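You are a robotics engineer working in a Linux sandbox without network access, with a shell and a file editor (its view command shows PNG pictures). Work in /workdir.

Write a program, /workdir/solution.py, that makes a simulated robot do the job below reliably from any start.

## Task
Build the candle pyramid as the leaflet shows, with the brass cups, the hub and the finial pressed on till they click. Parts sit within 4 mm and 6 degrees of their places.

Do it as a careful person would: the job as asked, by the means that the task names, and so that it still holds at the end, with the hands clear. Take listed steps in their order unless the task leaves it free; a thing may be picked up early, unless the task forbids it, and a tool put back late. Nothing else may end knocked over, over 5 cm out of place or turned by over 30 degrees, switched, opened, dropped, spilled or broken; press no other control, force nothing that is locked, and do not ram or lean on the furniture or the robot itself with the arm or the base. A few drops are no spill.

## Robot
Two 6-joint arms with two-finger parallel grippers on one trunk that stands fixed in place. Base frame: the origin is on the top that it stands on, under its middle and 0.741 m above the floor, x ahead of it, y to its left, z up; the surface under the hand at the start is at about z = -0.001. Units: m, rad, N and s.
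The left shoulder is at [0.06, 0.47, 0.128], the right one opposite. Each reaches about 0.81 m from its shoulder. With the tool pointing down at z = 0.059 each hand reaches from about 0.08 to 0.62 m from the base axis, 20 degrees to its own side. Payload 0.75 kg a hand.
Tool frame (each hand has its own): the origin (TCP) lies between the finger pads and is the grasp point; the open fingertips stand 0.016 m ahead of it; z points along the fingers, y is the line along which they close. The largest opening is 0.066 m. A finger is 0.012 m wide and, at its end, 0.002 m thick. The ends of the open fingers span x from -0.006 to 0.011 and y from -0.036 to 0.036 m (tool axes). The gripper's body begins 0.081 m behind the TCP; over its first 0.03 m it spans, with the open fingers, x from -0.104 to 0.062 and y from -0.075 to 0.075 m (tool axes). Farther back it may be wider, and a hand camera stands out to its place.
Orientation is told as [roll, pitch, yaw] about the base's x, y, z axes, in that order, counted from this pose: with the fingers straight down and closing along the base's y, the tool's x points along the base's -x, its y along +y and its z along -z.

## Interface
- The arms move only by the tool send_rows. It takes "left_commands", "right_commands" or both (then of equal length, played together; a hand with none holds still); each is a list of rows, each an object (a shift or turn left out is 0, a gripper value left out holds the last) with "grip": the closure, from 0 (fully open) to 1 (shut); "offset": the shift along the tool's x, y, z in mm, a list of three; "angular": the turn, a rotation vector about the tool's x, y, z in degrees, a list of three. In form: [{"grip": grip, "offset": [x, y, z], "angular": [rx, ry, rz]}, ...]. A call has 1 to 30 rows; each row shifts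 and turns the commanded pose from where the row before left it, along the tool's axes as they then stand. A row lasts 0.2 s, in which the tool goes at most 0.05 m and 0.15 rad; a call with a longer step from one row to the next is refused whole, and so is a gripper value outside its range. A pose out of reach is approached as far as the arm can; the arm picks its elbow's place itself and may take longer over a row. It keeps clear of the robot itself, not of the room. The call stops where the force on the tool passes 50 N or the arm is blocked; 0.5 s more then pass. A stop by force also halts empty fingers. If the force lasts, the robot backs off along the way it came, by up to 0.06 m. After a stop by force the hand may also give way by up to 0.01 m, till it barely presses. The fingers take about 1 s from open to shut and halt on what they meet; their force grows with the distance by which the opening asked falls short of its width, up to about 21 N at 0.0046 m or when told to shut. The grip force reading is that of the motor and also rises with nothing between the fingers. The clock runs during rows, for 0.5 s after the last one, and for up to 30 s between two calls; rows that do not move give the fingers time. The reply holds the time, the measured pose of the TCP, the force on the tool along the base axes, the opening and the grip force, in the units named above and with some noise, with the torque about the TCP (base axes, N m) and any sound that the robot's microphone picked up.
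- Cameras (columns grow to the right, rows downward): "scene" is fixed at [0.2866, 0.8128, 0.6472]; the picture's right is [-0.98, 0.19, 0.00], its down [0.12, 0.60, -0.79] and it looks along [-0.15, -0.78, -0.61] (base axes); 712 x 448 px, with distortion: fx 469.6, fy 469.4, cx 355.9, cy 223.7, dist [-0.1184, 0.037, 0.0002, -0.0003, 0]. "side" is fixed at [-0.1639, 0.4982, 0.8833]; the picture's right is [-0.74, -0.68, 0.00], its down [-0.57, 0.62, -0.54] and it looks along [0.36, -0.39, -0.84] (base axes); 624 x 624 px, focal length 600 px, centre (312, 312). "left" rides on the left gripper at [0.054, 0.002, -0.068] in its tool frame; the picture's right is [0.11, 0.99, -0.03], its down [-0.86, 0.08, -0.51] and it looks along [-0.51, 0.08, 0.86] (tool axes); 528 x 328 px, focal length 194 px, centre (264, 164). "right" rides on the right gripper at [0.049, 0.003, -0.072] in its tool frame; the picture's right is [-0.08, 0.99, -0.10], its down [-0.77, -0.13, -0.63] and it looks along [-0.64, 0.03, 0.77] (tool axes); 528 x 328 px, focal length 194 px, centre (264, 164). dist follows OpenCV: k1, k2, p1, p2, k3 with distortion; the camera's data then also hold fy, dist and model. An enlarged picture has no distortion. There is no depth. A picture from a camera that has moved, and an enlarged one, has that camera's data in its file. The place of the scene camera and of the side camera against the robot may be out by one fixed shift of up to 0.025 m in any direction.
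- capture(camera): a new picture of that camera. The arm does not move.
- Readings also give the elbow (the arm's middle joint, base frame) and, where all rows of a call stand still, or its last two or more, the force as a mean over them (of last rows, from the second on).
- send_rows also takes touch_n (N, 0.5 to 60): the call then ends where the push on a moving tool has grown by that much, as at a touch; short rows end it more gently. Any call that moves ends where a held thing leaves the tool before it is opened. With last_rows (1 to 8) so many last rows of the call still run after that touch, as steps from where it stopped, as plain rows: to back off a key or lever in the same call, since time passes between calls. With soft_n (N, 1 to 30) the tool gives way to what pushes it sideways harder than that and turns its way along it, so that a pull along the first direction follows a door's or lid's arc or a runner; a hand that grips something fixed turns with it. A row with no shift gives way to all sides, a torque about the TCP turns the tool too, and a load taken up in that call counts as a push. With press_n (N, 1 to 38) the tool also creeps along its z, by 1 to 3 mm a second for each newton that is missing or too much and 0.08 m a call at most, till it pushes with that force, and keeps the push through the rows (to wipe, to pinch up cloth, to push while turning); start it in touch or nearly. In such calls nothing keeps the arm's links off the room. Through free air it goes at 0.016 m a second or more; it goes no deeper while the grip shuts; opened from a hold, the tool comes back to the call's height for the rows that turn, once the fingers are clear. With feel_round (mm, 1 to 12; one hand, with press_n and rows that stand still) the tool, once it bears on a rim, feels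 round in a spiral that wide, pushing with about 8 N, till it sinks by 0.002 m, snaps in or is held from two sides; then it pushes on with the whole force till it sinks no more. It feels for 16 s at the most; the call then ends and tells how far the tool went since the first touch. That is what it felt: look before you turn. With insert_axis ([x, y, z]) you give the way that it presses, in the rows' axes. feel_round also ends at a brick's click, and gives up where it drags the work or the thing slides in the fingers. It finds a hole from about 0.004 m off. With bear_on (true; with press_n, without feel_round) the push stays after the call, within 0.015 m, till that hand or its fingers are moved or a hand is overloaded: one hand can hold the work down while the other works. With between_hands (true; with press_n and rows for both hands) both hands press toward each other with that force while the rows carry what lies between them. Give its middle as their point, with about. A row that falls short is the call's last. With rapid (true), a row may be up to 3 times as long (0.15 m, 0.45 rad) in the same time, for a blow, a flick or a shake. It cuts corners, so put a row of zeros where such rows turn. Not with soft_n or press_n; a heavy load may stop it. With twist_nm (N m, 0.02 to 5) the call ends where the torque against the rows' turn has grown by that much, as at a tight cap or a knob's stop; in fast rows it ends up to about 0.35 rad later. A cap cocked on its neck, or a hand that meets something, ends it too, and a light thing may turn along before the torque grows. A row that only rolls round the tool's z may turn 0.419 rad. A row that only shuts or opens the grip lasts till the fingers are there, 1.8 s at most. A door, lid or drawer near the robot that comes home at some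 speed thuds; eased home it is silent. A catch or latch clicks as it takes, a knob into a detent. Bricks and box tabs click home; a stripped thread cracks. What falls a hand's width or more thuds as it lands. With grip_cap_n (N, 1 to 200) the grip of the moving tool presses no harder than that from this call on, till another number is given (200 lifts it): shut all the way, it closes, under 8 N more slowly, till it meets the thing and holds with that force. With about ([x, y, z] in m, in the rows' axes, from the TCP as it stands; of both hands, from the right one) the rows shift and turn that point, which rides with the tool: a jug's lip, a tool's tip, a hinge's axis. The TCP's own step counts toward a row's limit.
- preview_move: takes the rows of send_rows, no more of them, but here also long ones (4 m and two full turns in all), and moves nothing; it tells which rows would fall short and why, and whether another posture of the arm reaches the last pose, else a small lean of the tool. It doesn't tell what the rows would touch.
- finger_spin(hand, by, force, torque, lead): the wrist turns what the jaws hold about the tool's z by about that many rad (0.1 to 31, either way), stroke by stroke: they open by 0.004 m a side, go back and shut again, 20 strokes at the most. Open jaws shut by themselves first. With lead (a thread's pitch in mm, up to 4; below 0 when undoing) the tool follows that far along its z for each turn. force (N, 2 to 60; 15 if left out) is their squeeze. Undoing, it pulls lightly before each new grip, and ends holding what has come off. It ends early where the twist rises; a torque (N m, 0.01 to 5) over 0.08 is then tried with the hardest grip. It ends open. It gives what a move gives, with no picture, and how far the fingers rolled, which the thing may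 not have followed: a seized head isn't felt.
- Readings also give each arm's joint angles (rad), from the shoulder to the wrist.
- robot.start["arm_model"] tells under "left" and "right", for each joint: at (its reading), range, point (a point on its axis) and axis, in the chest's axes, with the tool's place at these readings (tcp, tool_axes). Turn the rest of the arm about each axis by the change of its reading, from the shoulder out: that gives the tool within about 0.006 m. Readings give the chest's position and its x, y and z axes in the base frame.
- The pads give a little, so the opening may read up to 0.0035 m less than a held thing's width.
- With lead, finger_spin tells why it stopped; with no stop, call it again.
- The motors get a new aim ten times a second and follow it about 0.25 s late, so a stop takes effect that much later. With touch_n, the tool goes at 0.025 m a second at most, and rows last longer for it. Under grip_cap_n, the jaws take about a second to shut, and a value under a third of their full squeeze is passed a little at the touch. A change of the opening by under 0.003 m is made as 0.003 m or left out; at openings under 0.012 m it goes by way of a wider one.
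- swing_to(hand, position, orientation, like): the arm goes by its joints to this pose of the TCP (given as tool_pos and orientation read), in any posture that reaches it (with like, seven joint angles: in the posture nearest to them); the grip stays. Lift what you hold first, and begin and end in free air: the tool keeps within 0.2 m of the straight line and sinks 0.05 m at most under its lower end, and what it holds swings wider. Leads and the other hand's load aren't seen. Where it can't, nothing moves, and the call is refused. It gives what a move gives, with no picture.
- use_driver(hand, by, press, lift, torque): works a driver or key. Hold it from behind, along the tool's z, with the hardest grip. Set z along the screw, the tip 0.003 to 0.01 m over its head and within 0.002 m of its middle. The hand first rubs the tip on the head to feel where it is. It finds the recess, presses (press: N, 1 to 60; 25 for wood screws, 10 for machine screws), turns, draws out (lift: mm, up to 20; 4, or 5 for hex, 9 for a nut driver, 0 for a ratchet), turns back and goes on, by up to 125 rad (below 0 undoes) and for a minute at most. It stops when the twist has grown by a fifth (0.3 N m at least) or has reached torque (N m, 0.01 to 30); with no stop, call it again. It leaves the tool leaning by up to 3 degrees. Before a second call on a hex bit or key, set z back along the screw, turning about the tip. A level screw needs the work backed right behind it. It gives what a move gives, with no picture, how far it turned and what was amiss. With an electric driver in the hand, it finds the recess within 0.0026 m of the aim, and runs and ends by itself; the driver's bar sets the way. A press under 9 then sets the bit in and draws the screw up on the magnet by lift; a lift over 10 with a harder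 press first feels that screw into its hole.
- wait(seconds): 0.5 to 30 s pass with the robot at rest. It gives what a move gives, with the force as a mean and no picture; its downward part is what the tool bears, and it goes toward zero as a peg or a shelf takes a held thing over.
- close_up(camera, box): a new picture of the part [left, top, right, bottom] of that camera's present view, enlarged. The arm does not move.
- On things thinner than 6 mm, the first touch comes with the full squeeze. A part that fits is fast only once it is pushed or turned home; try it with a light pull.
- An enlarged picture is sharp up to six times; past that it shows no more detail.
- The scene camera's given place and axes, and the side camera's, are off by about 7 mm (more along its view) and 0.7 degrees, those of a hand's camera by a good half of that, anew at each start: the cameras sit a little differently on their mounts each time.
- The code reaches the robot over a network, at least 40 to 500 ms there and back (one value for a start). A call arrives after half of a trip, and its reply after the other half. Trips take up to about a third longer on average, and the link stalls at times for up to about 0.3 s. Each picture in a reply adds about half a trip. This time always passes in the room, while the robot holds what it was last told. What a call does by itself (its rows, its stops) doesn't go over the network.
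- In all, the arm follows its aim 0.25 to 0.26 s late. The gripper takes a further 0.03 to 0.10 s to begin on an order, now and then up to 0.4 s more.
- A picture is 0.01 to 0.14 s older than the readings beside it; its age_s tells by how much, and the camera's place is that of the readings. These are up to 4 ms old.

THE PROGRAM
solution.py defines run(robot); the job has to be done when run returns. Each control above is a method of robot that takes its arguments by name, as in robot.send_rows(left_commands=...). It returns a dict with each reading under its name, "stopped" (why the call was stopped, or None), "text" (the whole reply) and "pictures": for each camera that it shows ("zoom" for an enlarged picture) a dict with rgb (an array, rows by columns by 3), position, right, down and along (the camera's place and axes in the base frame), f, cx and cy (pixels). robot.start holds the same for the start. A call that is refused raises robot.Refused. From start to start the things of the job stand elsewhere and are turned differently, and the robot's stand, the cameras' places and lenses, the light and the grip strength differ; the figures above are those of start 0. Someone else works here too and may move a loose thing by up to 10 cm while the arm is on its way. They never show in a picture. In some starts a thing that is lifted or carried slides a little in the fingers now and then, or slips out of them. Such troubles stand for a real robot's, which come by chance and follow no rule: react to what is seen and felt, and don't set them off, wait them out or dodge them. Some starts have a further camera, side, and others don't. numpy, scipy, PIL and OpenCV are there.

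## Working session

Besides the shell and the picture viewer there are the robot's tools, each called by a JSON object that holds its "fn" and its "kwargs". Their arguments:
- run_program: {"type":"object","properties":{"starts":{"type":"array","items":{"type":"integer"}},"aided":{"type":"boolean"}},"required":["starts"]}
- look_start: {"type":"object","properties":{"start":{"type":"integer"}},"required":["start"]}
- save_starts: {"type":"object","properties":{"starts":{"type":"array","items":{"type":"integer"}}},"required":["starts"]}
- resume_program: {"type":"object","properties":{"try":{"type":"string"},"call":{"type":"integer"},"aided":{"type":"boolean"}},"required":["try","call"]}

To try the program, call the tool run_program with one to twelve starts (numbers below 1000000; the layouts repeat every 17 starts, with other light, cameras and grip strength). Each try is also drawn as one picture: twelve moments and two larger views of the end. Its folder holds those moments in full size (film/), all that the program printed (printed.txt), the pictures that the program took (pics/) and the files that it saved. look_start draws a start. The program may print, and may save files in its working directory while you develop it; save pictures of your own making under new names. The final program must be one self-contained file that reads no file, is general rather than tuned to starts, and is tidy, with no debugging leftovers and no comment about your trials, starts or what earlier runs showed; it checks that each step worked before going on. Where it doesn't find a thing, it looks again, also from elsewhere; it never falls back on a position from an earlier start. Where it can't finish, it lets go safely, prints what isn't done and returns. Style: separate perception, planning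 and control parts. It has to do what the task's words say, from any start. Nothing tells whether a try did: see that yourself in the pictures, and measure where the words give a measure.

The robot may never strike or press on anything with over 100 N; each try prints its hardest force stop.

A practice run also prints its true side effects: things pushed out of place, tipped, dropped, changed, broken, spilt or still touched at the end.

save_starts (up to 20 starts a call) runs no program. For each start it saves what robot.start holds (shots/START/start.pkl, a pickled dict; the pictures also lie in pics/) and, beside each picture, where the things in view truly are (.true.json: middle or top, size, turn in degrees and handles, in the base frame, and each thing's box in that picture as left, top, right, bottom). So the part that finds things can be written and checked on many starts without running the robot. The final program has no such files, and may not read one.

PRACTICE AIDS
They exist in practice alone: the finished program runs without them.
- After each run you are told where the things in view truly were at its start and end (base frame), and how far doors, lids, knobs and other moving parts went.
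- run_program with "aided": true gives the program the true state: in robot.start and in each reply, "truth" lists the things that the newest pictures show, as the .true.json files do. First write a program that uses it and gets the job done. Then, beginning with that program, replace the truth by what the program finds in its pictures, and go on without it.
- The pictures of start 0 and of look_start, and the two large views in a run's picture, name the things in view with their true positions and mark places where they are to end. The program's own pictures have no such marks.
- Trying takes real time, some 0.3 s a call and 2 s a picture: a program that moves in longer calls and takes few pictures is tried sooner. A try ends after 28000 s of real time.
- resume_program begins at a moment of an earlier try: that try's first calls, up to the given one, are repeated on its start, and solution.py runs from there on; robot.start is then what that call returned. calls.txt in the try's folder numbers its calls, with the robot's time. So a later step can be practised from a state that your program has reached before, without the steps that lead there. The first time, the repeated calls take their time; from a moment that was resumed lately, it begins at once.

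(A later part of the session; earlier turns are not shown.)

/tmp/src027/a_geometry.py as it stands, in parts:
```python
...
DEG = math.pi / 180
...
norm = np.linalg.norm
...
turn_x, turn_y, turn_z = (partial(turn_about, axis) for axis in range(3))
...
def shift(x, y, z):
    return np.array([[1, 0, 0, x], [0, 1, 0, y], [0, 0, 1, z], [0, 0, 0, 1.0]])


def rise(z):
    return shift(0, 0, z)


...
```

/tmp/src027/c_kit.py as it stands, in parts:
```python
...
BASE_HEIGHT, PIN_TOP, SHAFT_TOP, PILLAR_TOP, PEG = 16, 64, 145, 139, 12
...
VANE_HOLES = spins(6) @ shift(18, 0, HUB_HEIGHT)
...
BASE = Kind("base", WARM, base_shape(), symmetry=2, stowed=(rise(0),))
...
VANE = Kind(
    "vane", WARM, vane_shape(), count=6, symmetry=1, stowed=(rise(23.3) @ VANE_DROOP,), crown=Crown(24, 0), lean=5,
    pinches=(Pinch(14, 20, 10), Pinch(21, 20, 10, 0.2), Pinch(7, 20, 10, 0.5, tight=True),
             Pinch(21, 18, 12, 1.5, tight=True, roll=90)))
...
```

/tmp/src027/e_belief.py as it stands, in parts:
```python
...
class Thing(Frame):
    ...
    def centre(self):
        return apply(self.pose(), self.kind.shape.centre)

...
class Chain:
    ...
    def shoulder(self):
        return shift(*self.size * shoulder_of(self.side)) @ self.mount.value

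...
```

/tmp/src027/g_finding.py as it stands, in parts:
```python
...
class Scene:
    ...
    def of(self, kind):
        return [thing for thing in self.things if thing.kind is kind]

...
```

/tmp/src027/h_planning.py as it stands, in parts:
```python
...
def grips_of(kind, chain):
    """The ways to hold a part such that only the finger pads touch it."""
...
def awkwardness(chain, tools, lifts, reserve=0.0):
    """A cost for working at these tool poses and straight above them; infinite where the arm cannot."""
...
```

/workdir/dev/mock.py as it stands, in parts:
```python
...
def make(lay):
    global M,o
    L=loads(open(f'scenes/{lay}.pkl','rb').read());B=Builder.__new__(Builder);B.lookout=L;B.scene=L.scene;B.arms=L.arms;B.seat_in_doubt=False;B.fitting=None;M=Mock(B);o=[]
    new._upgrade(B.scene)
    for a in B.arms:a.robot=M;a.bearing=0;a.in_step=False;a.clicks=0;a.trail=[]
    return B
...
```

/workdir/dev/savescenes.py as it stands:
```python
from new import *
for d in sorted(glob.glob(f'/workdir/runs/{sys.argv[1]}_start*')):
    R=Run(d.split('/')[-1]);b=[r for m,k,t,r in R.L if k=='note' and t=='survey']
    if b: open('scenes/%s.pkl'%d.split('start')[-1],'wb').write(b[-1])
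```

```bash
cd /workdir && cat src/i_control.py src/j_job.py; cat dev/mock.py dev/noway.py dev/why.py
```

```text
# ======================================================================================
# Control. The joints are soft and have friction, so each aim leads its joint by a little.
# ======================================================================================

FRICTION_LEAD = np.array([4.7, 10, 7, 1.2, 1.2, 5]) * 1e-3
JOINT_GIVE = np.array([4, 3.6, 3.8, 12, 11, 15]) * 1e-6
TOUCH = 4.5
TRAVEL_PACE, CARRY_PACE, WORK_PACE, NEAR_ENOUGH = 55, 35, 6, 12
READING_SIGNS = {"left": np.array([-1, 1, 1, -1, 1, -1]), "right": np.ones(6)}


class Setback(Exception):
    """A step did not go as planned; it may be tried again."""


def sag(joints):
    """How far the arm's own weight turns each joint past its aim."""
    angles = joints[1], joints[1] + joints[2], joints[3], joints[4]
    (upper, lower, roll, bend), (co_upper, co_lower, co_roll, co_bend) = np.sin(angles), np.cos(angles)
    elbow = 11.2 * lower + 2.2 * (lower * co_bend + co_lower * co_roll * bend)
    return 1e-3 * np.array([0, elbow + 19 * upper + 3.3 * co_upper, elbow, -9 * lower * roll * bend,
                            7.5 * (co_lower * bend + lower * co_roll * co_bend), 0])


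class Arm:
    def __init__(self, robot, scene, chain):
        self.robot, self.scene, self.chain, self.side = robot, scene, chain, chain.side
        self.command, self.in_step = read_tool(robot.start, self.side), False
        self.bearing, self.clicks, self.trail = 0.0, 0, []

    @property
    def load(self):
        return next((thing for thing in self.scene.things if thing.parent is self.chain), None)

    def call(self, control, **arguments):
        try:
            return getattr(self.robot, control)(**arguments)
        except self.robot.Refused as refusal:
            self.in_step = False
            raise Setback(f"a call was refused: {refusal}") from refusal

    def take(self, reply):
        force = reply[f"{self.side}_contact_force"]
        self.clicks += any(sound in str(reply.get("heard")) for sound in ("click", "snap"))
        self.bearing = force[2]
        for chain in self.scene.chains:
            chain.read(reply)
        lag = norm((self.command - link_poses(self.chain.joints - sag(self.chain.joints))[-1])[:3, 3])
        if reply["stopped"] or "out of reach" in reply["text"] or lag > 25 + 3 * norm(force):
            self.command, self.in_step = read_tool(reply, self.side), False
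            raise Setback(reply["stopped"] or f"the {self.side} arm does not follow")

    def rows(self, aims):
        """The rows that command these joint angles, one for each unless the step is too long for one."""
        for previous, aim in zip([joints_for(self.command), *aims], aims):
            step = twist_of(inverse(self.command) @ link_poses(aim)[-1])
            parts = int(max(norm(step[:3]) / 45, norm(step[3:]) / 0.135)) + 1
            for pose in link_poses(np.linspace(previous, aim, parts + 1)[1:])[-1]:
                step = twist_of(inverse(self.command) @ pose)
                offset, angular = step[:3].round(1), (step[3:] / DEG).round(2)
                self.command = self.command @ nudge(np.r_[offset, angular * DEG])
                yield {"offset": offset.tolist(), "angular": angular.tolist()}

    def send(self, aims, gap=None):
        rows = self.rows(aims)
        while batch := list(itertools.islice(rows, 30)):
            if gap is not None:
                batch[0]["grip"] = float(np.clip(1 - gap / FULL_GAP, 0, 1))
            self.take(self.call("send_rows", **{f"{self.side}_commands": batch}))

    def set_gap(self, gap):
        self.send([joints_for(self.command)] * 3, gap)

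    def get_in_step(self):
        """Rows add up from the last command, which the robot may have cut short; naming it outright settles it."""
        if self.in_step:
            return
        aim = self.chain.joints - sag(self.chain.joints)
        self.command, self.in_step = link_poses(aim)[-1], True
        with suppress(self.robot.Refused):
            self.take(self.robot.swing_to(
                hand=self.side, position=((self.command[:3, 3] + shoulder_of(self.side)) / 1000).tolist(),
                orientation=Rotation.from_matrix((self.command @ FINGERS_DOWN)[:3, :3]).as_euler("xyz").tolist(),
                like=np.insert(aim * READING_SIGNS[self.side], 2, 0).tolist()))

    def follow(self, path, pace):
        """Moves through these joint angles by up to `pace` millimetres a row, slowly at the ends and corners."""
        path = np.array(path)
        if not (np.isfinite(path).all() and in_range(path[-1], reserve=1)):
            raise Setback("a pose is out of reach")
        self.get_in_step()
        marks = np.r_[0, np.cumsum(travel(path[:-1], path[1:]))]
        headings = unit(np.diff(path, axis=0) * JOINT_LEVERS)
        corners, stations = marks[1:-1][(headings[:-1] * headings[1:]).sum(1) < 0.8], [0.0]
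        while (done := stations[-1]) < marks[-1]:
            stations.append(done + min(pace, 4 + 0.7 * done, 1.5 + 0.35 * (marks[-1] - done), *(12 + 0.5 * abs(corners - done))))
        joints = np.array([np.interp(stations, marks, angles) for angles in path.T]).T
        leads = FRICTION_LEAD * np.round(np.clip(np.diff(joints, axis=0) / 4e-4, -1, 1))
        self.send([angles - sag(angles) + lead for angles, lead in zip(joints[1:], leads)])

    def go(self, goal):
        """Travels to about these joint angles round all that is known; tells whether it got there."""
        for _ in range(2):
            path = travel(self.chain.joints, goal) > NEAR_ENOUGH and Space(self.scene, self.chain).route(goal, self.trail)
            if not path:
                break
            self.trail = self.trail[-20:] + path
            self.follow(path, CARRY_PACE if self.load else TRAVEL_PACE)
            self.in_step = False
        return travel(self.chain.joints, goal) <= NEAR_ENOUGH

    def slide(self, tool):
        """Moves the tool in a straight line, a short way or straight up or down."""
        start = self.chain.pose()
        twist = twist_of(inverse(start) @ tool)
        if norm((tool - start)[:2, 3]) > 30 or norm(twist[3:]) > 20 * DEG:
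            raise Setback(f"the {self.side} hand is not where its work is")
        shares = np.linspace(0, 1, int(norm(twist[:3]) / 5) + 2)
        self.follow(self.chain.solve(np.array([start @ nudge(share * twist) for share in shares])), WORK_PACE)

    def lift(self, height):
        self.slide(rise(height) @ self.chain.pose())

    def miss(self, tool, point):
        """How far this point of the hand is from where that tool pose puts it."""
        return apply(tool, point) - apply(self.chain.pose(), point)

    def edge(self, move, point, force):
        """Shifts the aim for this point of the hand, sparing the sticky waist, and bears down there by so much more."""
        self.get_in_step()
        screws = self.chain.screws(self.chain.joints, apply(self.chain.pose(), point))
        step = np.linalg.lstsq(screws[:, 1:] * np.repeat([1, 25], 3)[:, None], np.r_[move, 0, 0, 0], rcond=None)[0]
        start = joints_for(self.command)
        aim = start + np.r_[0, step] - force * JOINT_GIVE * screws[2] / self.chain.size
        if not in_range(aim, reserve=1.3):
            raise Setback("a pose is out of reach")
        self.send([(start + aim) / 2, aim])

    def sink(self, tool, point, stride, limit=TOUCH, way=UP):
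        """Steers the hand down this way to the pose, till it bears with `limit` newtons or something clicks.

        Tells how high above the pose it ends.
        """
        miss, steered, gained, pushed, clicks = self.miss(tool, point), np.zeros(2), 0.0, 0.0, self.clicks
        for _ in range(40):
            if miss[2] > -0.7 or self.bearing > limit or pushed > limit + 8 or self.clicks > clicks:
                break
            steering = np.clip(steered + 0.7 * (miss - miss[2] * way)[:2], -5, 5) - steered
            drop, push = (gained, 4) if self.bearing > TOUCH else (min(stride, 0.5 - miss[2]), 0)
            self.edge(np.r_[steering, 0] - drop * way, point, push)
            before, miss = miss, self.miss(tool, point)
            steered, gained, pushed = steered + steering, miss[2] - before[2], pushed + push
        return -miss[2]

    def let_up(self):
        with suppress(Setback):
            self.send(np.linspace(joints_for(self.command), self.chain.joints - sag(self.chain.joints), 4)[1:])

    def photograph(self, points=None):
        """A picture from the hand's camera: all of its view, or the part round these points."""
        if points is None:
            data = self.call("capture", camera=self.side)["pictures"][self.side]
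        else:
            view = View(self.chain, self.scene.posture(), self.chain.lens)
            pixels = np.clip(view.project(points), 0, view.size)
            half = view.size * np.clip(((np.ptp(pixels, axis=0) + 24) / view.size).max(), 1 / 6, 1) / 2
            middle = np.clip((pixels.min(0) + pixels.max(0)) / 2, half, view.size - half)
            frame = [int(round(edge)) for edge in (*(middle - half), *(middle + half))]
            data = self.call("close_up", camera=self.side, box=frame)["pictures"]["zoom"]
        self.chain.joints = joints_for(read_camera(data, self.side) @ inverse(self.chain.bracket))
        return Picture(self.chain, self.scene.posture(), data)


# ======================================================================================
# The job: looking round.
# ======================================================================================

OVERVIEW = ((130, 300, 130, 75), (150, 200, 130, 60), (260, 320, 140, 55), (400, 330, 130, 75), (410, 220, 130, 60),
            (280, 200, 130, 75), (540, 30, 230, 45))


def area_round(thing, half):
    return thing.centre()[:2] + np.array([[-half], [half]])


class Lookout:
    """Moves the cameras about to calibrate the arms and to find things."""

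    def __init__(self, robot):
        self.scene = Scene(robot.start)
        self.arms = [Arm(robot, self.scene, chain) for chain in self.scene.chains]
        self.base = self.scene.add(BASE)

    def other(self, arm):
        return self.arms[arm is self.arms[0]]

    def make_room(self, arm):
        other = self.other(arm)
        if not other.load:
            other.go(parked(other.chain))

    def go(self, arm, goals):
        """Goes to the first of these joint angles to which there is a way."""
        self.make_room(arm)
        if not any(arm.go(goal) for goal in goals[:8]):
            raise Setback(f"the {arm.side} arm finds no free way")

    def park(self):
        for arm in 2 * sorted(self.arms, key=lambda arm: -arm.chain.pose()[1, 3] * SIDES[arm.side]):
            arm.go(parked(arm.chain))

    def face(self, arm, points, distance, elevation, unlike=(), without=()):
        """Brings the arm's camera to where it has a clear view of the points."""
        self.make_room(arm)
        eyes = [picture.pose()[:3, 3] for picture in unlike]
        self.go(arm, clear_views(Space(self.scene, arm.chain), points, self.scene.bodies(*without), self.scene.posture(),
                                 distance, elevation, eyes))
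        if arm.chain.gap < FULL_GAP - 5 and not arm.load:
            arm.set_gap(FULL_GAP)

    def overlook(self, arm, place, half, elevation, unlike=()):
        """A picture of the square of this half width round a place on the table."""
        points = lattice(*(middle + np.linspace(-half, half, 5) for middle in place), [20])
        self.face(arm, points, 300, elevation, unlike, self.scene.things)
        return arm.photograph(points)

    def find_base(self):
        pictures, self.base.lost = [], True
        for arm in self.arms * 3:
            pictures.append(self.overlook(arm, (320, 0), 200, 75, pictures))
            for pose in self.scene.finds(BASE, pictures[-1:], WORK_AREA, 1):
                close = arm.photograph(apply(pose, BASE.shape.skin))
                fits = [fit(BASE.shape, pose @ spin, doubt(3, 2), [close], []) for spin in spins(8)[:4]]
                pose, matches = max(fits, key=lambda result: quality(result[1]))
                level = shift(*pose[:2, 3], 0) @ turn_z(math.atan2(pose[1, 0], pose[0, 0]))
                self.base.put(None, level, doubt((50, 50, 0.05), (0.02, 0.02, 20)))
                self.scene.belief.learn([sighting_of(self.base, match) for match in matches])
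                return arm
        raise Setback("the base is not to be seen")

    def calibrate(self):
        self.park()
        first = self.find_base()
        for arm in (first, self.other(first)):
            good = 0
            self.make_room(arm)
            for _ in range(18):
                self.go(arm, calibration_views(self.scene, arm.chain, self.base))
                margin = 1.5 if good < 3 else 1.1
                picture = arm.photograph(apply(self.base.pose(), margin * BASE.shape.skin))
                good += self.scene.observe(self.base, [picture]) > GOOD_MATCH
                if good == 11:
                    break
            else:
                raise Setback(f"the {arm.side} arm could not be calibrated")

    def overview(self):
        pictures = []
        for arm in self.arms:
            for x, y, half, elevation in OVERVIEW:
                pictures.append(self.overlook(arm, (x, y * SIDES[arm.side]), half, elevation, pictures[-2:]))
            arm.chain.gain = balance([picture.raw for picture in pictures[-len(OVERVIEW):]])
        return pictures

    def review(self):
        """Looks over the whole table and finds each loose thing that is lost or no longer where it was."""
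        pictures = self.overview()
        for thing in self.scene.things:
            if thing.kind is TRAY and not thing.lost and not self.scene.still_there(thing, pictures):
                self.scene.locate([thing], pictures, WORK_AREA)
        for kind in dict.fromkeys(thing.kind for thing in self.scene.things if thing.lost):
            self.scene.locate([thing for thing in self.scene.of(kind) if thing.lost], pictures, WORK_AREA)

    def survey(self):
        """Finds all things; those that are easiest to tell come first, so that they explain their pixels."""
        if self.scene.things == [self.base]:
            for kind in (leaflet_kind(self.scene.chains[0].size), TRAY, TURNTABLE, VANE, HUB, BEAM, PILLAR, CANDLE, FINIAL, CUP):
                for _ in range(kind.count):
                    self.scene.add(kind)
        self.review()
        for thing in self.scene.things:
            if thing.lost:
                raise Setback(f"a {thing.kind.name} is not to be seen")
        self.scene.add_rack()
        self.scene.surveyed = True

    def nearest(self, thing):
        """The free arm that is nearest to the thing."""
        return min(self.arms, key=lambda arm: (bool(arm.load), norm(arm.chain.shoulder()[:3, 3] - thing.centre())))

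    def close_looks(self, arm, thing, count=2):
        points, pictures = scattered(thing.skin(), 40), []
        for _ in range(count):
            self.face(arm, points, 110 + thing.kind.shape.radius, 45, pictures, [thing])
            pictures.append(arm.photograph(points))
        return pictures

    def seek(self, thing, half):
        """Looks for a lost thing in the square of this half width round its last place or, with None, everywhere."""
        if half is None:
            return self.review()
        pictures = []
        for _ in range(3):
            pictures.append(self.overlook(self.nearest(thing), thing.centre()[:2], half, 65, pictures))
        return self.scene.locate([thing], pictures, area_round(thing, half))

    def inspect(self, thing):
        """Measures where a loose thing is and gives the pictures. If it is gone, searches ever more widely."""
        for half in (130, 220, None, 0)[min(thing.setbacks // 2, 2):]:
            if not thing.lost:
                thing.stir(1.5, 2)
                pictures = self.close_looks(self.nearest(thing), thing)
                match = self.scene.observe(thing, pictures)
                if match < SURE_MATCH and self.scene.locate([thing], pictures, area_round(thing, 40)):
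                    match = self.scene.observe(thing, pictures)
                if match > (GOOD_MATCH + SURE_MATCH) / 2:
                    return pictures
            thing.lost = True
            if half != 0:
                self.seek(thing, half)
        raise Setback(f"the {thing.kind.name} is not to be seen")

    def check_pyramid(self):
        """Measures anew where the base stands and how the rotor is turned."""
        self.park()
        self.scene.respin(self.base, self.inspect(self.base), 8)
        for hub in self.scene.of(HUB):
            if hub.seat:
                self.scene.respin(hub, self.close_looks(self.nearest(hub), hub), 240)
"""mock.py LAYOUT...: whole build with a kinematic robot and perfect sight"""
from new import *
import new,time,traceback
class Refused(Exception):pass
class Mock:
    Refused=Refused
    def __init__(s,B):
        s.B=B;s.C={a.side:link_poses(a.chain.joints-sag(a.chain.joints))[-1] for a in B.arms};s.gap=dict(left=66,right=66);s.n=0;s.t=0;s.width=0;s.floor=None;s.F=0
    def pose(s,h):
        j=joints_for(s.C[h]);return shift(*shoulder_of(h))@link_poses(j+sag(j))[-1]
    def reply(s,heard=None):
        r=dict(stopped=None,heard=heard,text='');s.n+=1
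        for h in SIDES:
            T=s.pose(h);r[h+'_tool_pos']=T[:3,3]/1000;r[h+'_orientation']=Rotation.from_matrix((T@FINGERS_DOWN)[:3,:3]).as_euler('xyz');r[h+'_finger_gap']=s.gap[h]/1000;r[h+'_contact_force']=[0,0,0]
        return r
    def send_rows(s,**k):
        (n,rows),=k.items();h=n[:-9];s.t+=.9+.2*len(rows)
        for r in rows:
            assert norm(r['offset'])<=50 and norm(r['angular'])*DEG<=.15
            s.C[h]=s.C[h]@nudge(np.r_[r['offset'],np.array(r['angular'])*DEG])
            if 'grip' in r:s.gap[h]=s.width if r['grip']==1 else 66*(1-r['grip'])
        return s.reply('snap' if s.F>20 and dice.random()<(.1 if s.F<30 else .6) else None)
    def swing_to(s,hand,position,orientation,like):
        s.C[hand]=read_tool({hand+'_orientation':orientation,hand+'_tool_pos':position},hand);s.t+=1;return s.reply()
    def capture(s,camera,box=None):
        c=s.B.arms[camera=='right'].chain;T=s.pose(camera)@c.bracket;s.n+=1;s.t+=.5
        d=dict(c.lens,position=T[:3,3]/1000,right=T[:3,0],down=T[:3,1],along=T[:3,2]);return dict(pictures={camera:d,'zoom':d})
    close_up=capture
new.FRICTION_LEAD=FRICTION_LEAD*0
Scene.observe=lambda s,t,p:.9
Scene.spread=lambda s,a,b:dice.uniform(.4,.9)
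Scene.respin=lambda *a:None
@new._wrap(Builder,'pick')
def _(f,s,part,arm,m): M.width=m.pinch.width/arm.chain.size-1;return f(s,part,arm,m)
@new._wrap(Arm,'sink')
def _(f,s,t,p,st,lim=TOUCH,**k): M.F=lim;r=f(s,t,p,st,lim,**k);M.F=0;return r
@new._wrap(Builder,'stamp')
def _(f,s,part,seat): a=f(s,part,seat);o.append('[%s%d]'%(a.side[0],angle_between(a.chain.pose()[:3,2],-UP)/DEG));return a
@new._wrap(Builder,'fit_in')
def _(f,s,part,arm,*a): o.append(part.kind.name[:3]+arm.side[0].upper());return f(s,part,arm,*a)
@new._wrap(Builder,'set_down')
def _(f,s,part,arm,*a): o.append('>%d,%d'%tuple(a[0][:2,3]) if os.environ.get('V') else '>');return f(s,part,arm,*a)
@new._wrap(Space,'detour')
def _(f,s,*a): t=time.time();r=f(s,*a);o.append('~%s(%.0fs)'%(len(r) if r else 'X',time.time()-t));return r
def make(lay):
    global M,o
    L=loads(open(f'scenes/{lay}.pkl','rb').read());B=Builder.__new__(Builder);B.lookout=L;B.scene=L.scene;B.arms=L.arms;B.seat_in_doubt=False;B.fitting=None;M=Mock(B);o=[]
    new._upgrade(B.scene)
    for a in B.arms:a.robot=M;a.bearing=0;a.in_step=False;a.clicks=0;a.trail=[]
    return B
new.print=lambda *a:o.append('!'+a[0][17:40].replace(' ','_'))
if __name__=='__main__':
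  for lay in sys.argv[1:]:
    B=make(lay);t=time.time();B.lookout.calibrate=B.lookout.survey=int
    try:B.build();B.lookout.park()
    except Exception:print(traceback.format_exc()[-100:])
    print(lay,'calls',M.n,'sim %d s cpu %d'%(M.t,time.time()-t),*o,flush=True)
from mock import *
def limit(S,c,j):
    o=[];other=[x for x in S.chains if x is not c][0];L=[t for t in S.things if t.parent is c]
    mine=c.bodies(j,c.gap)[:4]+[Body(t,t.kind.shape,c.tool(j)@t.value) for t in L]
    for i,(_,sh,p) in enumerate(mine):
        P=apply(p,sh.skin);o+=[(round(float(P[:,2].min())),'table',i)]+[(round(float(s.distance(apply(inverse(q),P)).min())),(w.kind.name if isinstance(w,Thing) else w if isinstance(w,str) else 'arm') if w else 'stand',i) for w,s,q in S.bodies(*L)+c.stand()+other.bodies(other.joints,66)+[Body('mast',MAST,np.eye(4))]+[Body('bound',b,np.eye(4)) for b in BOUNDS]]
    return min(o+[(round(float(guard_room(j,c.gap))),'guard',0)])
seen=[0]
@new._wrap(Arm,'go')
def _(f,s,goal):
    arm=s;goals=[goal]
    if f(s,goal):return True
    if 'face' not in [x.name for x in traceback.extract_stack()] or np.allclose(goal,parked(s.chain)):
        seen[0]+=1
        if seen[0]<2:
            c=arm.chain;sp=Space(s.scene,c);print(' from',[x.name for x in traceback.extract_stack()[-7:-2]],len(goals))
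            for j in (c.joints,*goals[:1]):
                r,room=sp.ladder(j);print('  ',j.round(2),c.tool(j)[:3,3].round(),c.tool(r[-1])[:3,3].round(),np.round(room),limit(s.scene,c,j),limit(s.scene,c,r[-1]))
                P=np.linspace(r[-1],np.r_[parked(c)[:5],j[5]],30);cl=sp.clearance(P,c.gap);print('     to park',cl.min().round(),cl.argmin(),limit(s.scene,c,P[cl.argmin()]))
for lay in sys.argv[1:]:
    B=make(lay);B.lookout.calibrate=B.lookout.survey=int;seen[0]=0;print(lay)
    try:B.build()
    except Exception:pass
"""why.py SCENE...: which loose parts cannot be picked, and the best clearances"""
from mock import *
def limit(S,t,b):
    c=S.chains[b[2]=='r'];o=[]
    for i,(_,sh,p) in enumerate(c.bodies(np.array(b[5]),b[6])[:3]):
        P=apply(p,sh.skin);o+=[(round(float(P[:,2].min()),1),'table',i)]+[(round(float(s.distance(apply(inverse(q),P)).min()),1),w.kind.name if w else 'stand',i) for w,s,q in S.bodies(t)+c.stand()]
    return b[7],[x for x in sorted(o)[:3:2]]
for lay in sys.argv[1:]:
    B=make(lay);S=B.scene
    for t in S.things:
        if not t.kind.pinches or t.kind in(VANE,CANDLE):continue
        best=[]
        for c in S.chains:
            sp=Space(S,c,t)
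            for g in grips_of(t.kind,c):
                T=t.pose()@like_turns(t.kind)@g.pose;ok=np.isfinite(awkwardness(c,T,lift_for(t.kind),1));T=T[ok]
                if not len(T):continue
                J=c.solve(T);gap=open_gap(c,g.pinch);r=sp.clearance(J,gap);gr=guard_room(J,gap);a=awkwardness(c,T,lift_for(t.kind))
                best+=[(round(min(r[i],10) - 5*np.isinf(a[i]),1),round(gr[i]),c.side[0],round(angle_between(T[i,:3,2],-UP)/DEG),bool(np.isfinite(a[i])),J[i].tolist(),gap,g.pinch[:3]) for i in range(len(T))]
        best.sort(reverse=True)
        if not best or best[0][0]<2: print(lay,t.kind.name,(t.centre()/c.size).round(),round(angle_between(t.pose()[:3,2],UP)/DEG),sum(b[0]>.7 and b[4] for b in best),[(float(b[0]),*b[1:4],limit(S,t,b)) for b in best[:1]])
```

```bash
cd /workdir/dev && python savescenes.py 027 2>&1 | tail -3; cd ..; cat dev/dbg.sh; grep -n -E 'PLAN|DONE|Trying|Giving|STAMP' runs/027_start50/debug.txt | tail -62 | cut -c1-200
```

```text
#!/bin/bash
# dbg.sh RUN [from call] [to call]: condensed log
grep -v -e edge -e File -e '\^' -e Traceback /workdir/runs/$1/debug.txt | sed 's/  */ /g; s/\[ /[/g; s/ moved//; s/ turn [0-9.]*$//' | awk -v lo=${2:-0} -v hi=${3:-99999} '{ if (match($0,/(PLAN|DONE|sink|gap|press|STOP) [0-9]+/)) { split(substr($0,RSTART,RLENGTH),a," "); n=a[2]+0 } if (n>=lo && n<=hi) print }' | cut -c1-140
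215: PLAN 393 cup left (0, 23) lean 19/20 seat [175. -30.   7.]
224: PLAN 407 cup left (0, 23) lean 19/19 seat [175. -30.   7.]
244: DONE 428 cup [ 0.  -0.   0.5 -0.1 -0.3 -0. ]
246: PLAN 436 cup left (0, 23) lean 20/19 seat [259. 105.   7.]
255: PLAN 450 cup left (0, 23) lean 20/20 seat [259. 105.   7.]
274: DONE 470 cup [ 0.   0.   0.2  0.1 -0.3  0. ]
276: PLAN 477 cup left (0, 23) lean 19/19 seat [150.  79.   7.]
285: PLAN 491 cup left (0, 23) lean 19/19 seat [150.  79.   8.]
305: DONE 512 cup [ 0.  -0.   0.1 -0.2 -0.4 -0. ]
307: PLAN 519 candle left (0, 52) lean 0/0 seat [285.  -4.  21.]
316: PLAN 533 candle left (0, 52) lean 0/0 seat [285.  -4.  21.]
335: DONE 554 candle [ 0.1  0.1 -0.6  0.3  0.2  0. ]
337: PLAN 560 candle left (0, 52) lean 0/0 seat [175. -30.  21.]
346: PLAN 573 candle left (0, 52) lean 0/1 seat [175. -30.  21.]
366: DONE 595 candle [-0.  -0.   0.   0.3 -0.3  0. ]
368: PLAN 602 candle left (0, 52) lean 0/0 seat [259. 105.  21.]
377: PLAN 617 candle left (0, 52) lean 0/0 seat [259. 105.  21.]
396: DONE 638 candle [-0.1  0.1 -0.4  0.1 -0.  -0. ]
398: PLAN 644 candle left (0, 52) lean 0/0 seat [149.  79.  21.]
407: PLAN 657 candle left (0, 52) lean 0/0 seat [149.  79.  21.]
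426: DONE 678 candle [-0.   0.  -0.2 -0.5 -0.2  0. ]
428: PLAN 686 hub right (0, 11) lean 9/9 seat [217.  37. 152.]
437: PLAN 699 hub right (0, 11) lean 9/9 seat [217.  37. 152.]
464: DONE 733 hub [-0.1 -0.2  0.4  0.6 -0.2  0. ]
466: PLAN 738 vane right (14, 20) lean 13/10 seat [220.  19. 158.]
491: PLAN 768 vane right (14, 20) lean 10/12 seat [220.  19. 158.]
510: DONE 788 vane [ 0.2  0.1  0.5 -0.1  2.1 -0.3]
512: PLAN 794 vane right (14, 20) lean 13/10 seat [204.  24. 158.]
521: PLAN 808 vane right (14, 20) lean 10/12 seat [204.  24. 158.]
541: DONE 831 vane [ 0.1  0.   0.9 -0.2  2.4 -0.1]
543: PLAN 837 vane right (14, 20) lean 16/20 seat [212.  53. 159.]
553: PLAN 852 vane right (14, 20) lean 19/19 seat [212.  53. 159.]
574: DONE 875 vane [ 0.1  0.2 -0.3 -0.5  1.1 -0.8]
576: PLAN 882 vane right (14, 20) lean 16/20 seat [228.  48. 159.]
586: PLAN 897 vane right (14, 20) lean 20/21 seat [228.  48. 159.]
610: DONE 926 vane [ 0.2  0.   1.3 -0.3  3.6 -0.2]
612:Trying again, as there is no way to bring the vane to its place.
614:Trying again, as there is no way to bring the vane to its place.
616:Trying again, as there is no way to bring the vane to its place.
618:Trying again, as there is no way to bring the vane to its place.
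620: PLAN 956 vane right (14, 20) lean 26/30 seat [233.  31. 159.]
629: PLAN 970 vane right (14, 20) lean 30/29 seat [233.  31. 159.]
650: DONE 996 vane [ 0.  -0.1  1.3 -0.1  3.1  0.5]
652:Trying again, as there is no way to bring the vane to its place.
654:Trying again, as there is no way to bring the vane to its place.
656:Trying again, as there is no way to bring the vane to its place.
658:Trying again, as there is no way to bring the vane to its place.
660:Trying again, as there is no way to bring the vane to its place.
662: PLAN 1025 vane right (7, 20) lean 33/59 lay-by [  70. -145.    5.]
672: PLAN 1041 vane right (7, 20) lean 29/48 lay-by [ 239. -490.    1.]
678: PLAN 1056 vane right (7, 20) lean 48/48 lay-by [400.  41.   1.]
687: PLAN 1071 vane right (7, 20) lean 49/49 lay-by [400.  41.   1.]
694: PLAN 1088 vane left (14, 20) lean 32/29 seat [199.  42. 159.]
695:Trying again, as a pose is out of reach.
697: PLAN 1097 vane left (14, 20) lean 32/29 seat [199.  42. 159.]
698:Trying again, as a pose is out of reach.
700: PLAN 1108 vane left (14, 20) lean 32/29 seat [199.  42. 159.]
701:Trying again, as a pose is out of reach.
703: PLAN 1118 vane left (14, 20) lean 32/29 seat [199.  42. 159.]
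704:Trying again, as a pose is out of reach.
706: PLAN 1130 vane left (14, 20) lean 32/29 seat [199.  42. 159.]
707:Giving up, as a pose is out of reach. Not done: vane, finial.
```

View /workdir/runs/027_start50/film.png

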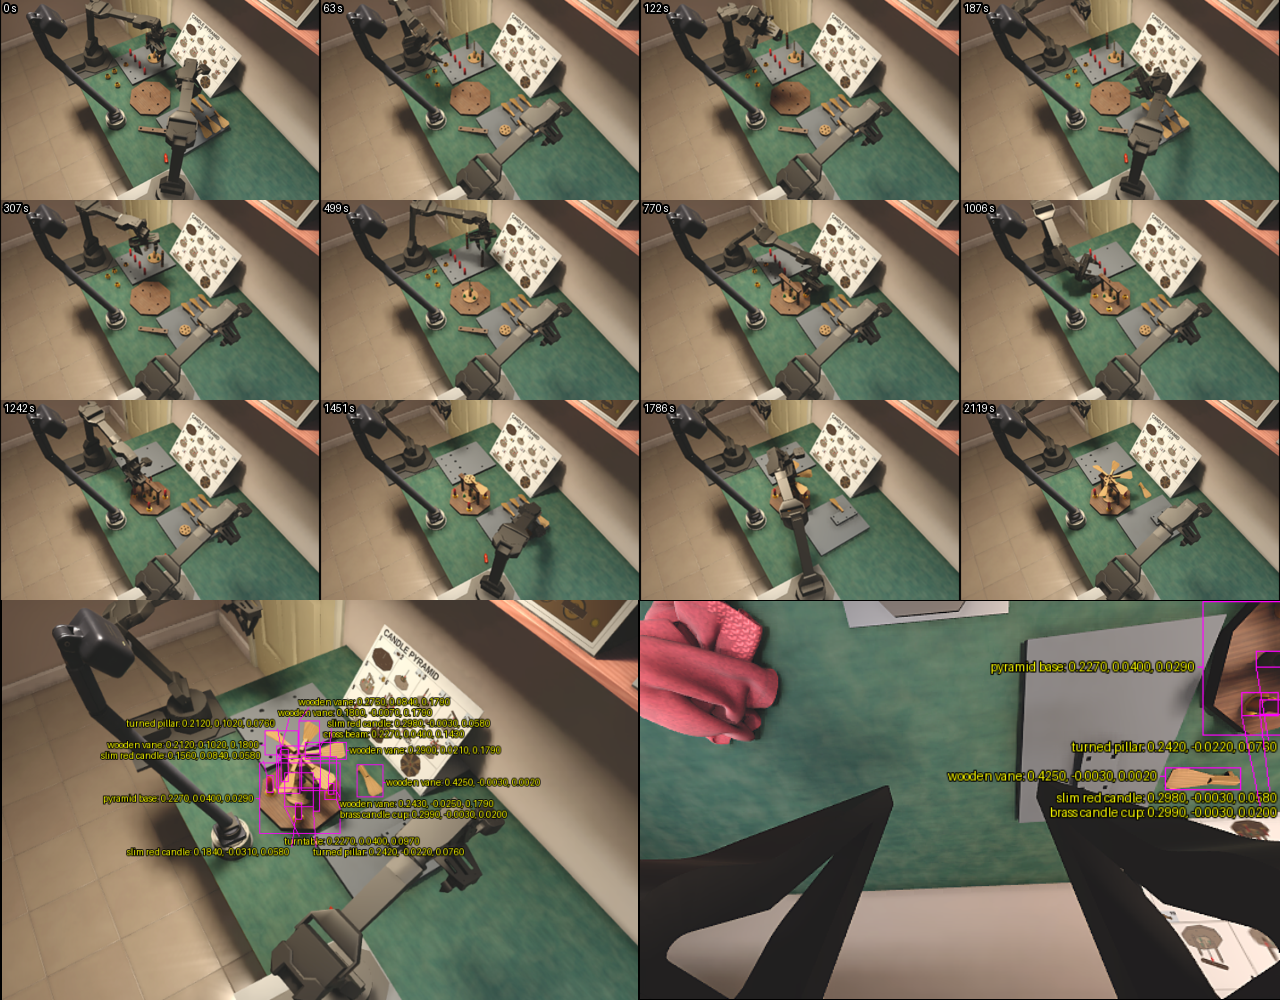

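```bash
cd /workdir/dev && cat > t15.py <<'E'
from mock import *
import glob
rows=[]
for f in sorted(glob.glob('scenes/*.pkl'),key=lambda f:int(f[7:-4])):
    B=make(f[7:-4]);S=B.scene;b=S.of(BASE)[0];v=np.mean([t.centre() for t in S.of(VANE)],0)
    d=[norm((b.centre()-c.shoulder()[:3,3])[:2])/c.size for c in S.chains]
    n=[sum(min(S.chains,key=lambda c:norm(c.shoulder()[:3,3]-t.centre())) is c for t in S.of(VANE)) for c in S.chains]
    rows.append((int(f[7:-4])%17,int(f[7:-4]),(b.centre()[:2]/S.chains[0].size).round().astype(int).tolist(),int(d[int(np.argmax(n))]),round(1/S.chains[0].size,2)))
for l in range(17):print(l,*[r[1:] for r in rows if r[0]==l])
B=make(50);S=B.scene;c=S.chains[1];G=list(grips_of(VANE,c));sh=c.shoulder()[:3,3]
for d in range(480,600,10):
    o=[]
    for a in range(0,181,15):
        P=shift(sh[0],sh[1],0)@turn_z(72*DEG)@shift(d*c.size,0,152.6)@turn_z(a*DEG)@VANE_HOLES[0]@rise(-PEG)
        o.append(min(awkwardness(c,np.array([P@g.pose for g in G if not g.pinch.roll]),26)))
    print(d,np.round(o,1))
E
python t15.py; sed -n 688,696p ../runs/027_start50/debug.txt | cut -c1-200
```

```text
0 (0, [389, 63], 625, np.float64(0.97)) (17, [389, 63], 625, np.float64(0.97)) (34, [389, 62], 624, np.float64(0.97))
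1 (1, [327, 13], 553, np.float64(1.05)) (35, [327, 13], 553, np.float64(1.05)) (52, [326, 13], 553, np.float64(1.05))
2 (2, [292, 29], 552, np.float64(1.07)) (36, [293, 28], 552, np.float64(1.07)) (53, [293, 29], 553, np.float64(1.07))
3 (3, [275, 1], 513, np.float64(0.96)) (37, [274, 0], 513, np.float64(0.96))
4 (4, [368, 95], 643, np.float64(0.92)) (21, [368, 95], 643, np.float64(0.92)) (38, [368, 95], 643, np.float64(0.92)) (55, [369, 95], 643, np.float64(0.92))
5 (5, [298, 53], 574, np.float64(1.06)) (39, [299, 53], 574, np.float64(1.06))
6 (6, [384, 57], 620, np.float64(1.01)) (23, [384, 57], 621, np.float64(1.01)) (40, [384, 57], 621, np.float64(1.02)) (57, [384, 57], 621, np.float64(1.01))
7 (7, [283, 7], 526, np.float64(1.0)) (41, [283, 7], 526, np.float64(0.99))
8 (8, [352, -29], 527, np.float64(0.99)) (25, [352, -28], 527, np.float64(0.99)) (42, [352, -29], 527, np.float64(0.99)) (59, [352, -29], 527, np.float64(0.99))
9 (26, [330, 45], 580, np.float64(0.93)) (43, [330, 45], 580, np.float64(0.93))
10 (27, [405, 39], 612, np.float64(0.99)) (44, [405, 39], 613, np.float64(0.99))
11 (28, [320, 24], 556, np.float64(1.02)) (45, [320, 24], 556, np.float64(1.02))
12 (46, [361, -6], 552, np.float64(0.99)) (63, [361, -6], 552, np.float64(0.99))
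13 (30, [242, 22], 523, np.float64(0.95)) (47, [242, 22], 523, np.float64(0.95))
14 (31, [248, 33], 536, np.float64(0.96)) (48, [248, 33], 537, np.float64(0.96)) (65, [248, 33], 537, np.float64(0.96))
15 (32, [371, 39], 597, np.float64(0.95)) (49, [371, 39], 597, np.float64(0.95))
16 (33, [230, 39], 536, np.float64(1.06)) (50, [230, 39], 536, np.float64(1.06))
480 [0. 0. 0. 0. 0. 0. 0. 0. 0. 0. 0. 0. 0.]
490 [0. 0. 0. 0. 0. 0. 0. 0. 0. 0. 0. 0. 0.]
500 [0.  0.  0.  0.  0.  0.1 0.1 0.  0.  0.  0.  0.  0. ]
510 [0.1 0.1 0.1 0.1 0.1 0.1 0.2 0.  0.  0.  0.  0.  0. ]
520 [0.1 0.1 0.1 0.1 0.1 0.2 0.6 0.1 0.  0.  0.  0.  0. ]
530 [0.1 0.1 0.1 0.1 0.2 0.4 1.  0.3 0.  0.  0.  0.  0. ]
540 [0.1 0.1 0.1 0.2 0.3 0.6 1.6 0.5 0.1 0.  0.  0.  0. ]
550 [0.2 0.2 0.2 0.3 0.4 0.7 2.2 0.8 0.2 0.1 0.  0.  0. ]
560 [0.3 0.3 0.3 0.3 0.5 1.  inf 1.2 0.3 0.1 0.1 0.  0. ]
570 [0.3 0.3 0.3 0.4 0.6 1.3 inf inf 0.4 0.1 0.1 0.1 0.1]
580 [0.3 0.3 0.3 0.6 0.8 1.6 inf inf 0.6 0.2 0.1 0.1 0.1]
590 [0.4 0.4 0.5 0.6 0.9 2.1 inf inf 0.7 0.3 0.1 0.1 0.1]
   see vane [1074] q=0.83 moved [-0.1 -0.5  0.1] tilt 29.8 turn 0.4
      edge 1077 0 [-0.5 -0.1 -2.5] -> [-1.  -0.3 -6.5] [-0.4  0.6 -0.1] F [0 2 0]
      edge 1078 0 [-0.7 -0.2 -2.5] -> [-0.4  0.5 -4.1] [-0.3  0.5 -0.2] F [2 1 1]
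      edge 1079 0 [-0.3  0.3 -2.5] -> [ 0.7  0.2 -0. ] [-0.3  0.  -0.1] F [-1 -1  1]
    sink 1076 +3 left 0.0 z 6.2 [0.7 0.2] F 1
   see vane [1085, 1088] q=0.84 moved [-1.5 -0.  -1. ] tilt 29.3 turn 1.0
 PLAN 1088 vane left (14, 20) lean 32/29 seat [199.  42. 159.]
Trying again, as a pose is out of reach.
   see vane [1094, 1097] q=0.86 moved [-0.1  0.  -0.1] tilt 29.7 turn 0.6
```

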